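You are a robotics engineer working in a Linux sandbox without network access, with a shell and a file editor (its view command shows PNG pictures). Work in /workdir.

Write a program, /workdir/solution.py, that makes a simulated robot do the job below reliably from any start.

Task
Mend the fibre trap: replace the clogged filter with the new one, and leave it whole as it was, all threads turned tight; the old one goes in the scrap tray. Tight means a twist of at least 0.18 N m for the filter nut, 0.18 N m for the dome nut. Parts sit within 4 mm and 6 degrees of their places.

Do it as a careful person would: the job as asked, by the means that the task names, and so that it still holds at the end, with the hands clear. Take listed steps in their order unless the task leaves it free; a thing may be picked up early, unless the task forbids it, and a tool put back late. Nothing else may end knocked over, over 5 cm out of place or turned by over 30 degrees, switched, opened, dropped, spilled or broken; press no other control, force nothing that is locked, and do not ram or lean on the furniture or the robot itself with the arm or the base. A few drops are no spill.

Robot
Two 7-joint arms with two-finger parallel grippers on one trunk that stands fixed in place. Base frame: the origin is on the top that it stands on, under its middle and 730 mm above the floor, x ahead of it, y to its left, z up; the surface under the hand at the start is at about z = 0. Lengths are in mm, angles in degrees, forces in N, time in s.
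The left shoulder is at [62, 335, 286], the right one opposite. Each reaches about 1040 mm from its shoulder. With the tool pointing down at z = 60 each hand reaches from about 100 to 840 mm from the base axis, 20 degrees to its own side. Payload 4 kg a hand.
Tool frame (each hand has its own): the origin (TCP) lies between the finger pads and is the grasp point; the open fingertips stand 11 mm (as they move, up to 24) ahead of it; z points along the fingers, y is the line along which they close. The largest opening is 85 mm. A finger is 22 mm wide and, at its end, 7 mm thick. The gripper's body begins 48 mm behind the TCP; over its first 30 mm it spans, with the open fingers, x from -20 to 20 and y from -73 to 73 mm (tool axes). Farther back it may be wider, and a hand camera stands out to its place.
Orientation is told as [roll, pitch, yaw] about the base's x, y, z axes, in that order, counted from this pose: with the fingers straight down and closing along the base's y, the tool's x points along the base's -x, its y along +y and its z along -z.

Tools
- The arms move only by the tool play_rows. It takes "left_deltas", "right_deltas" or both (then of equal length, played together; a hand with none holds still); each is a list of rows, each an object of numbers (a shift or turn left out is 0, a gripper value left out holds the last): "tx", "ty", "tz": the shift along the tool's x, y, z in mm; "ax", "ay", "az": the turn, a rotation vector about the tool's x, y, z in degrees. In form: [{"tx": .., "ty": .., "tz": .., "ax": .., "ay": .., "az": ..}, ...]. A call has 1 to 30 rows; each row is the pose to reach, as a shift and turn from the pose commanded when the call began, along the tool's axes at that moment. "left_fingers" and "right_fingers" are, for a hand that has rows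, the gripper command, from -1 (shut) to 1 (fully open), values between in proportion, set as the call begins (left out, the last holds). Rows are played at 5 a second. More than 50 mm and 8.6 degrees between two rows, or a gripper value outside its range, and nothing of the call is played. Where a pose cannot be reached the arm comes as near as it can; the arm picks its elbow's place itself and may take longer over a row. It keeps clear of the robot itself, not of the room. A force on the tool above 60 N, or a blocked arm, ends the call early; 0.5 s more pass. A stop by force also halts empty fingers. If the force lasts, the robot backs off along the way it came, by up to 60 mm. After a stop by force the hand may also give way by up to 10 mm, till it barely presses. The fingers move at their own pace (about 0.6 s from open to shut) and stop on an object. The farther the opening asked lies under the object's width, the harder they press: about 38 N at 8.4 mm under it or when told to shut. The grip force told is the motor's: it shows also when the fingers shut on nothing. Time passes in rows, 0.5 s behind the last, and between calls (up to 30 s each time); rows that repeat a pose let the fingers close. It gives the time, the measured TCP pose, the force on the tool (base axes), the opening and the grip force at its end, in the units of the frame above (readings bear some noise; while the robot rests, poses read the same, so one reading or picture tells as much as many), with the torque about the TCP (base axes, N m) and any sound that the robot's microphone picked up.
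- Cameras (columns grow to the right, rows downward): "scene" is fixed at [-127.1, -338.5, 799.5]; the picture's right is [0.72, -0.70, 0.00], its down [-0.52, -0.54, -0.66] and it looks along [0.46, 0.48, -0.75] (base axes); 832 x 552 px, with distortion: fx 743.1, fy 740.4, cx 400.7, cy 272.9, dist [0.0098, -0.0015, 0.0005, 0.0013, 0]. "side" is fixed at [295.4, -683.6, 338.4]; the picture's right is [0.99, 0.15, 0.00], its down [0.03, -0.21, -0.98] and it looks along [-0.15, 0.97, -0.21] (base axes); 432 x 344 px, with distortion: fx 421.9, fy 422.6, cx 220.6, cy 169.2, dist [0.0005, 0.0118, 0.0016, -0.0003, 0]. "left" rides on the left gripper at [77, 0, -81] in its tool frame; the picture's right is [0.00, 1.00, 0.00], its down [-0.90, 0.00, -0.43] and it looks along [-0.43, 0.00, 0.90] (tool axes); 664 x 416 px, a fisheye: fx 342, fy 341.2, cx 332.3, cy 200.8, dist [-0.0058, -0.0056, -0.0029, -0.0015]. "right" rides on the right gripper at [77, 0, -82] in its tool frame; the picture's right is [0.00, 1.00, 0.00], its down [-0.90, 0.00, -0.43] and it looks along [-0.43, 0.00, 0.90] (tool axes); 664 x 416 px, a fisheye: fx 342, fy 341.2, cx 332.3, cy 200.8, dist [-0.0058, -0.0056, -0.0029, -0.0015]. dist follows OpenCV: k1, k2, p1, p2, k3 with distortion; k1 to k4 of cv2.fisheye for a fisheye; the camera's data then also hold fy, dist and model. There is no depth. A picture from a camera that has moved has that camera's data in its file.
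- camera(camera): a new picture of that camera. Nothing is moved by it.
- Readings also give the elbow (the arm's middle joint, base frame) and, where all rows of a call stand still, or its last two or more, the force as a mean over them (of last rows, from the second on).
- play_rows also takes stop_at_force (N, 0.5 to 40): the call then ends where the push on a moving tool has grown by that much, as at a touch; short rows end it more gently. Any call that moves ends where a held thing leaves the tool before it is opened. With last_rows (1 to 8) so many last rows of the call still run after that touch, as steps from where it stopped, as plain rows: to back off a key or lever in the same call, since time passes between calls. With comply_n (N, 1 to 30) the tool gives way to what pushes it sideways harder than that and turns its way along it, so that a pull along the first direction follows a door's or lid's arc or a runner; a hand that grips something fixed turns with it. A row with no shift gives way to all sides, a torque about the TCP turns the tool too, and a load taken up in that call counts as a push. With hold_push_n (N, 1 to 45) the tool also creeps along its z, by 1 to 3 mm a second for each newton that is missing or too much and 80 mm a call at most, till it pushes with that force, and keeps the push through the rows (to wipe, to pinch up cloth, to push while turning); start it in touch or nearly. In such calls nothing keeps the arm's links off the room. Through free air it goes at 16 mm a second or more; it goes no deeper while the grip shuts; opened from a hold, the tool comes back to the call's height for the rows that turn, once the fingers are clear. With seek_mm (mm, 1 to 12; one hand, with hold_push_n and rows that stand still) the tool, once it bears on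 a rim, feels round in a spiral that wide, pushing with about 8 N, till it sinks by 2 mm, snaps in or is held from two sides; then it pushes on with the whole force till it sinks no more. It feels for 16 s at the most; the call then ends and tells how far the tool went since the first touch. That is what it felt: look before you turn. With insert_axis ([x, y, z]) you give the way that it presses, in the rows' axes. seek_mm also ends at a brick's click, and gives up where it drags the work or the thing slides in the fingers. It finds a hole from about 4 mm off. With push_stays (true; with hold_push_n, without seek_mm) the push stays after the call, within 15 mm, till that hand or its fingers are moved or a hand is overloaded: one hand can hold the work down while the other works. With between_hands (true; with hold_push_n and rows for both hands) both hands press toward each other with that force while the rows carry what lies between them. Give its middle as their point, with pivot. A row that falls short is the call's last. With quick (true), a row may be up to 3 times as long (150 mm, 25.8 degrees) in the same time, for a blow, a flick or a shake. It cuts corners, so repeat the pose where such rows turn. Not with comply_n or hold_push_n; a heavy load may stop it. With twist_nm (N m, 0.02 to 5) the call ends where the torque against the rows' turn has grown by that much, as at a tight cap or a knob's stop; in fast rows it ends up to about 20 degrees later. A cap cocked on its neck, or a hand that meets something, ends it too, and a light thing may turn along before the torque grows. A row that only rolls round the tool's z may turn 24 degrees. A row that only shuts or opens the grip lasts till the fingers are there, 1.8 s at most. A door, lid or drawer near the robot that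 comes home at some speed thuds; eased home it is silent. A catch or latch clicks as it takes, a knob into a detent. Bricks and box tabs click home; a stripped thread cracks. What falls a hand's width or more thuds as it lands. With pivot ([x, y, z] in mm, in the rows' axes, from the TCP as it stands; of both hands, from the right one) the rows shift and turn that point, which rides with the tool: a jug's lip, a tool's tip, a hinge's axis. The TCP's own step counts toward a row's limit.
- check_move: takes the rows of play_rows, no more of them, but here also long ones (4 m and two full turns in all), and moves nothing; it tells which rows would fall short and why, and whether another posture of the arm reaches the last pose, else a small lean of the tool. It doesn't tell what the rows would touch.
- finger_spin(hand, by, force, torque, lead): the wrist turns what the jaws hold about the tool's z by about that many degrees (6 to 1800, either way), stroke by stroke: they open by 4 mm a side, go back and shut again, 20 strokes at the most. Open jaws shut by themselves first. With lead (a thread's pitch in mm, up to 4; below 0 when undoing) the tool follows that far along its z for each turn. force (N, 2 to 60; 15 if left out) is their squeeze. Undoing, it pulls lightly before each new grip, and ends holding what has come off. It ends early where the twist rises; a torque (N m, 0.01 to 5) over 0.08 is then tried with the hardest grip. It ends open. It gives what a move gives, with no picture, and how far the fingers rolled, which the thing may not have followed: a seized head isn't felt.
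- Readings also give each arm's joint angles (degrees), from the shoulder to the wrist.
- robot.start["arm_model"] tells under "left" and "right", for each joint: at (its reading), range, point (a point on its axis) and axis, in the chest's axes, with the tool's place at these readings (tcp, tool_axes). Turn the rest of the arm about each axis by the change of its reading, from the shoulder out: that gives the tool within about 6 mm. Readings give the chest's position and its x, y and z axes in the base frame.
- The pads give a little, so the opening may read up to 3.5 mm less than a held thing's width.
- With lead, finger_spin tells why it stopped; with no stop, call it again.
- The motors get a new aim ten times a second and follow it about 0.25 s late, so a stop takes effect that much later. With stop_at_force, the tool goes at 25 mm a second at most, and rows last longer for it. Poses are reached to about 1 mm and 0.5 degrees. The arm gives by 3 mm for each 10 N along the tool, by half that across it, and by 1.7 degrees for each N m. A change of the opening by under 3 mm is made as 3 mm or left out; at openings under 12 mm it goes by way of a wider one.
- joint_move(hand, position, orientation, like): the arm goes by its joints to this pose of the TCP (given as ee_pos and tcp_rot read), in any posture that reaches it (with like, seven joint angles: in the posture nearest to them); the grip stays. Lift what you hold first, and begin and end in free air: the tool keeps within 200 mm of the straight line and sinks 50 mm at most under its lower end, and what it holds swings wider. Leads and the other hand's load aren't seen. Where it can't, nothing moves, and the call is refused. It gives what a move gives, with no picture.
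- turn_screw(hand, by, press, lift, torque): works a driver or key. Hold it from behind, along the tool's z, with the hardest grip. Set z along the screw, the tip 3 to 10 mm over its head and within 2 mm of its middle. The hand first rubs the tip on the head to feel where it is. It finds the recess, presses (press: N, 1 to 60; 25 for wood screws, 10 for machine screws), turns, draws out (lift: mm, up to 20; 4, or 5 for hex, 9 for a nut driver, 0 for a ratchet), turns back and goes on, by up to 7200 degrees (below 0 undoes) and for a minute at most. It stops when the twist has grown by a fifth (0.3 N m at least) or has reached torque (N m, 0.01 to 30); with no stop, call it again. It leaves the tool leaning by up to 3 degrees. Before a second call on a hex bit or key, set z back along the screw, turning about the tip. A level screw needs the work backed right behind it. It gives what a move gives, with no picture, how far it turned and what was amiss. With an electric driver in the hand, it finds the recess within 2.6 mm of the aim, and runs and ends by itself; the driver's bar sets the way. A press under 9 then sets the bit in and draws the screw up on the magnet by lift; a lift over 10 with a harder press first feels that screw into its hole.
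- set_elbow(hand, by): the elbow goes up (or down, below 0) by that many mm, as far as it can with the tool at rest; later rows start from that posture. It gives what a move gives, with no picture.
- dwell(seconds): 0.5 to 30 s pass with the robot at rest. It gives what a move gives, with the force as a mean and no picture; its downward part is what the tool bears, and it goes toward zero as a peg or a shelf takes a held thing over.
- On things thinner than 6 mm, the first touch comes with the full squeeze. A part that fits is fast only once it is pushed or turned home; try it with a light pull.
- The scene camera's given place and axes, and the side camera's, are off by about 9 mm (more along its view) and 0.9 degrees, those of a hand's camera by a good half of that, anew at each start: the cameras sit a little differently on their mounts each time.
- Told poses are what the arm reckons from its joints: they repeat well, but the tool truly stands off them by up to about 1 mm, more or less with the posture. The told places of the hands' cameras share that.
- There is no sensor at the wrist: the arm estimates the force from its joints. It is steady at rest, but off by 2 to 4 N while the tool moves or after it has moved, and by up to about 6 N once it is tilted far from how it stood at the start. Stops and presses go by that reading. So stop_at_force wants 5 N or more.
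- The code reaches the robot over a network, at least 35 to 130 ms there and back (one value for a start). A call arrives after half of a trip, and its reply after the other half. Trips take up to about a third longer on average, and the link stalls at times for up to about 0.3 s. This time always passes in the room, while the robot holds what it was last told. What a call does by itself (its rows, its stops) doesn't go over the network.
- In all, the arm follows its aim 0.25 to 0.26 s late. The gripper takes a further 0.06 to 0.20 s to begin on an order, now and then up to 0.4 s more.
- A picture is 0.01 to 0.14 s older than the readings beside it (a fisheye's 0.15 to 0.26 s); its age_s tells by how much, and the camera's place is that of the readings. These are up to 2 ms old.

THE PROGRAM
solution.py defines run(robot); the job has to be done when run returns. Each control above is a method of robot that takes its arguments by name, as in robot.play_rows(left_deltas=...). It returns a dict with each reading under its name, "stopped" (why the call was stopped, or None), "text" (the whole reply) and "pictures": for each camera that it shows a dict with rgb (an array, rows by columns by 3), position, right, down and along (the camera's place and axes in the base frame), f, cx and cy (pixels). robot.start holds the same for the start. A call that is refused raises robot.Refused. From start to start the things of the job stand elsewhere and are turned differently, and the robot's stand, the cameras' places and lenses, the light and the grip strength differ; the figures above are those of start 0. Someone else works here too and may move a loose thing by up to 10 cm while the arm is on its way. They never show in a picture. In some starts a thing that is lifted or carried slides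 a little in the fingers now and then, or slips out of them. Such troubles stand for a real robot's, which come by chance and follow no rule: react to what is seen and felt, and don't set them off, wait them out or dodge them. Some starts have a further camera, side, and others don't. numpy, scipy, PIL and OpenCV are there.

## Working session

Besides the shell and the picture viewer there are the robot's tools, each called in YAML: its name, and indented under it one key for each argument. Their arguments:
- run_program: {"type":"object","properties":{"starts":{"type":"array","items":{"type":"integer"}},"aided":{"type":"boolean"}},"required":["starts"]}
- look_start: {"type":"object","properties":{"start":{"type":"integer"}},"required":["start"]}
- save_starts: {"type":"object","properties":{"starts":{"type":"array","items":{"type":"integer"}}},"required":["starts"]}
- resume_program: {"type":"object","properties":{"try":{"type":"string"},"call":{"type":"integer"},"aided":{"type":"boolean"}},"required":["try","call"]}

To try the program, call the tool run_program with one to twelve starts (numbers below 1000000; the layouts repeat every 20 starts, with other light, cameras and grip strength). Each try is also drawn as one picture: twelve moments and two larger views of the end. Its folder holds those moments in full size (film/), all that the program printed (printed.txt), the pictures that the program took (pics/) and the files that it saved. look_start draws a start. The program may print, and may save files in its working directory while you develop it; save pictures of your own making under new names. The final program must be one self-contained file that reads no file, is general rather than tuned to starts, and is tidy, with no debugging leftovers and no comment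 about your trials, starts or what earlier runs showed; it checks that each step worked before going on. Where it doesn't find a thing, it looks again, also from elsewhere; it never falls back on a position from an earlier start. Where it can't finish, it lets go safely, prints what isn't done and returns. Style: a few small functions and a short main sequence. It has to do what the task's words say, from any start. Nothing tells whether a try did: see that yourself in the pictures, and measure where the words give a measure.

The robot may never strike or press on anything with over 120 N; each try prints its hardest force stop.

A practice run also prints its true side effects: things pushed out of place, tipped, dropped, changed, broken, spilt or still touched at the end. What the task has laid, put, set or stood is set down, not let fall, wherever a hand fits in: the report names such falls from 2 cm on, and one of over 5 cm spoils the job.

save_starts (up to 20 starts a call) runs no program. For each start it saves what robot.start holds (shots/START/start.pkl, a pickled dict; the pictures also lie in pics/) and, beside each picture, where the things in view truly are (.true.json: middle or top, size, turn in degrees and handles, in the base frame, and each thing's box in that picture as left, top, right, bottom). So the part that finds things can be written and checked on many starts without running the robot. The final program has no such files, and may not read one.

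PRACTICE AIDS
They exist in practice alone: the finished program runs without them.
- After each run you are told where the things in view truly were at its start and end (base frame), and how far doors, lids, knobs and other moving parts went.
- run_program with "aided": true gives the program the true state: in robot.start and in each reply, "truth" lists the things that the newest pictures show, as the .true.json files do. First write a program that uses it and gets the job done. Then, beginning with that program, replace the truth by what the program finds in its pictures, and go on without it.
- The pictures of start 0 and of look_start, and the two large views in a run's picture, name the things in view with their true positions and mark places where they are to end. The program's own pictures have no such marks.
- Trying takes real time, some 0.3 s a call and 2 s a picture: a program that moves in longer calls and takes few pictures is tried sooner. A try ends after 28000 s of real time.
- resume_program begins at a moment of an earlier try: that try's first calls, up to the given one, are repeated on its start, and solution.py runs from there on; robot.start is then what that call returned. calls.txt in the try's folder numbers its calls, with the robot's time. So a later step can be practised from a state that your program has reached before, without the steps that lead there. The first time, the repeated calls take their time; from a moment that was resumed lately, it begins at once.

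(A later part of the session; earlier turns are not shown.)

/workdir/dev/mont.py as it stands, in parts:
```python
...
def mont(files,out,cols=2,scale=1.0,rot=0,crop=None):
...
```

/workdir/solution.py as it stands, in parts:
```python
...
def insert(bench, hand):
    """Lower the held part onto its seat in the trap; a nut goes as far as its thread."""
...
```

```bash
cd /workdir && cmp solution.py dev/final_v10.py && echo same && ls runs/070_start262 runs/070_start262/film && cat dev/pick.py && for s in 252 255 260 261 262 263 265 267 269 270 271 276; do echo "== $s"; cat runs/070_start$s/printed.txt; done
```

```text
same
runs/070_start262:
calls.txt
film
film.png
pics
printed.txt
solution.py

runs/070_start262/film:
00_0s.png
01_56s.png
02_127s.png
03_254s.png
04_398s.png
05_617s.png
06_850s.png
07_1046s.png
08_1292s.png
09_1770s.png
10_2179s.png
11_2610s.png
import sys,glob,os
sys.path.insert(0,'dev'); from mont import mont
F=[]
for spec in sys.argv[1:]:
    run,a,b=spec.split(':')
    P=sorted((f for f in glob.glob(f'runs/{run}/pics/*.png') if not os.path.basename(f).startswith('000_')),key=lambda f:int(os.path.basename(f).split('_')[0]))
    F+=P[int(a):int(b)]
mont(F,'dev/m.png',7,0.4)
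== 252
The trap is mended.
== 255
The trap is mended.
== 260
refit: it has slid in the fingers
The trap is mended.
== 261
The trap is mended.
== 262
The trap is mended.
== 263
The trap is mended.
== 265
The trap is mended.
== 267
remove: it slipped out of the fingers
The trap is mended.
== 269
The trap is mended.
== 270
The trap is mended.
== 271
refit: the sleeve is not where it should be
The trap is mended.
== 276
refit: the sleeve is not where it should be
The trap is mended.
```

View /workdir/runs/070_start262/film.png

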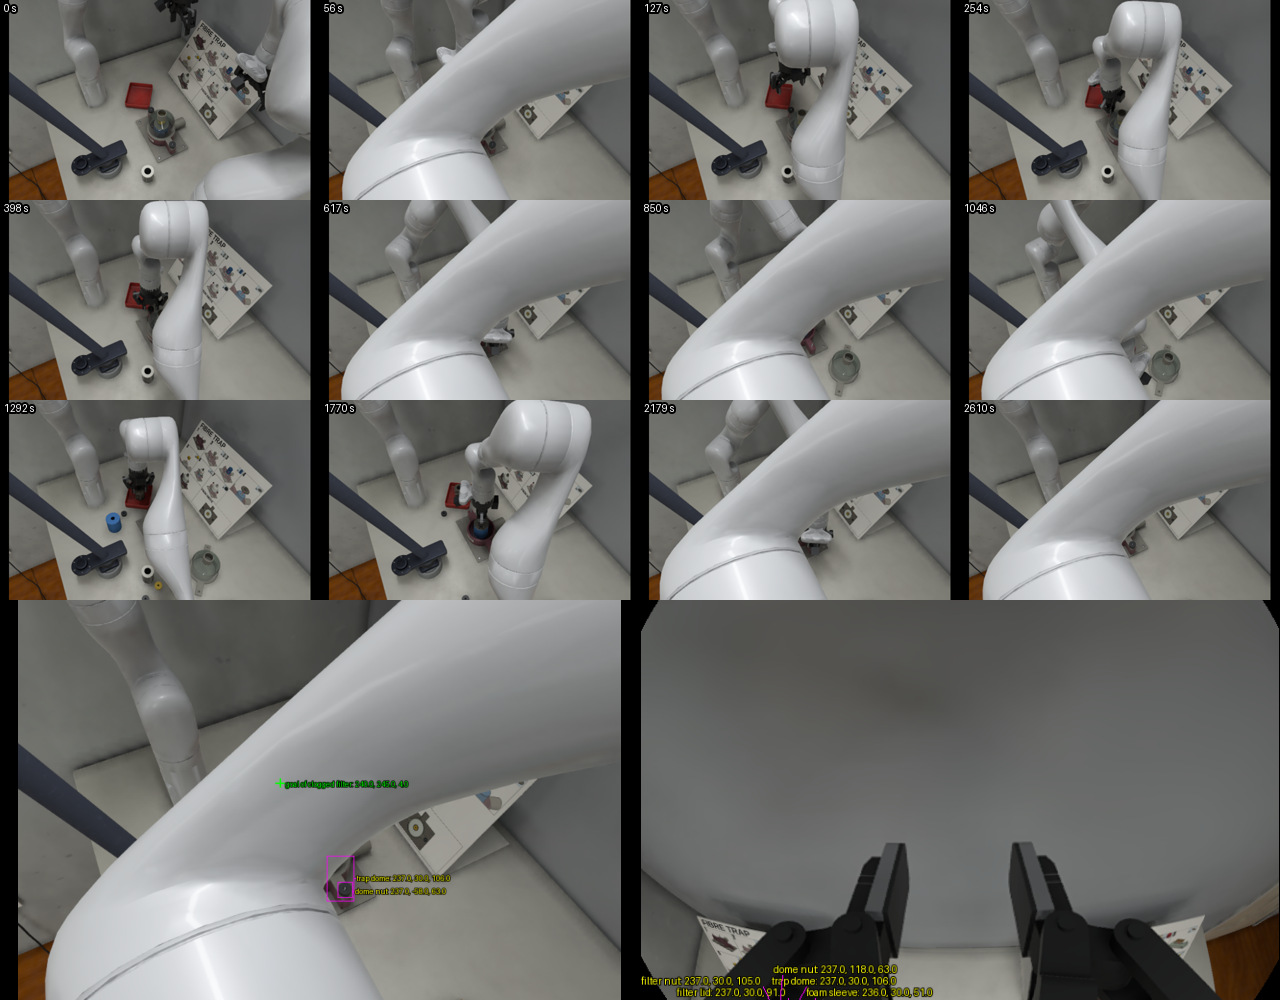

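```bash
cd /workdir && timeout 40 python3 dev/pick.py 070_start262:-21:9999
```

```text
(no output)
```

View /workdir/dev/m.png

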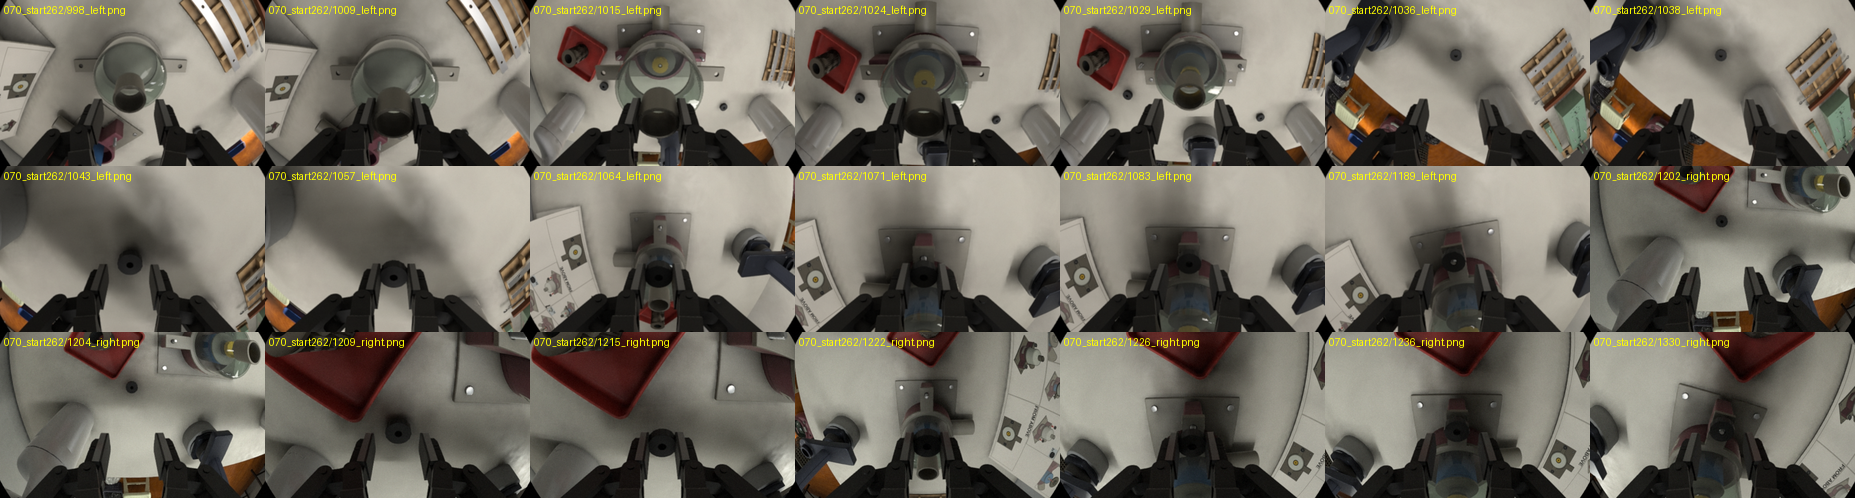

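```bash
cd /workdir && cmp solution.py runs/070_start276/solution.py && echo "final = last run"; grep -nE "truth|open\(|pickle|imwrite|\.save|debug|TODO|trial" solution.py; grep -n "print(" solution.py; python3 - <<'E'
import glob,os,sys
sys.path.insert(0,'dev'); from mont import mont
P=sorted((f for f in glob.glob('runs/070_start267/pics/*.png') if not os.path.basename(f).startswith('000_')),key=lambda f:int(os.path.basename(f).split('_')[0]))
print(len(P)); mont(P[17:87],'dev/m.png',10,0.28)
E
```

```text
final = last run
1284:            print(f"{step.__name__}: {trouble}")
1298:    print("Not done: " + ", ".join(left) if left else "The trap is mended.")
113
```

View /workdir/dev/m.png

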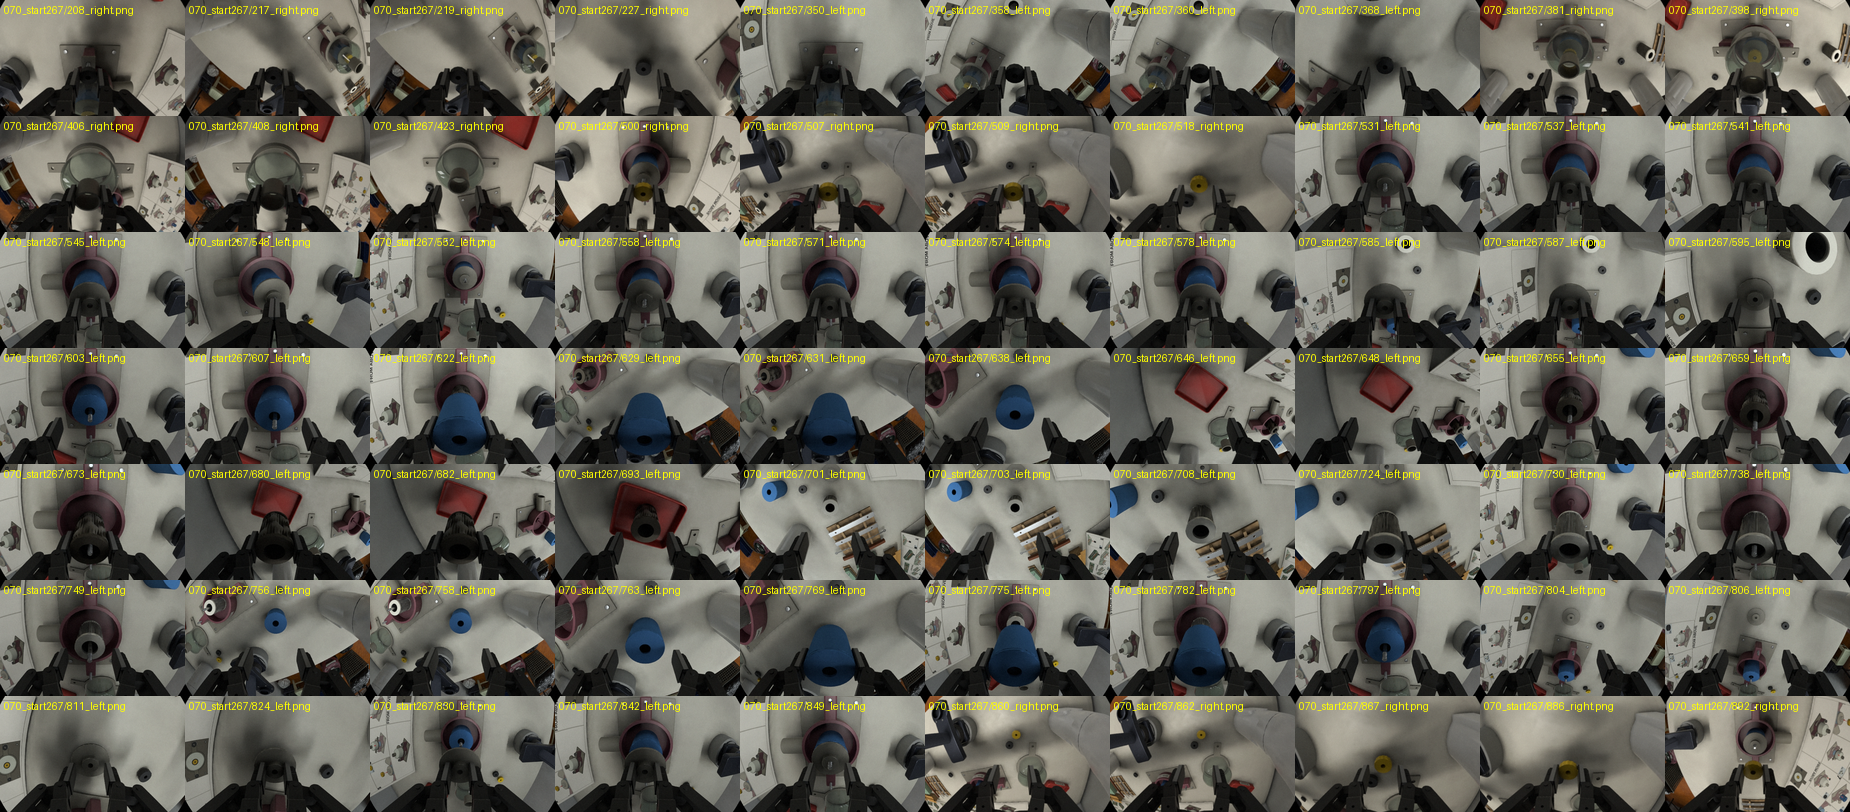

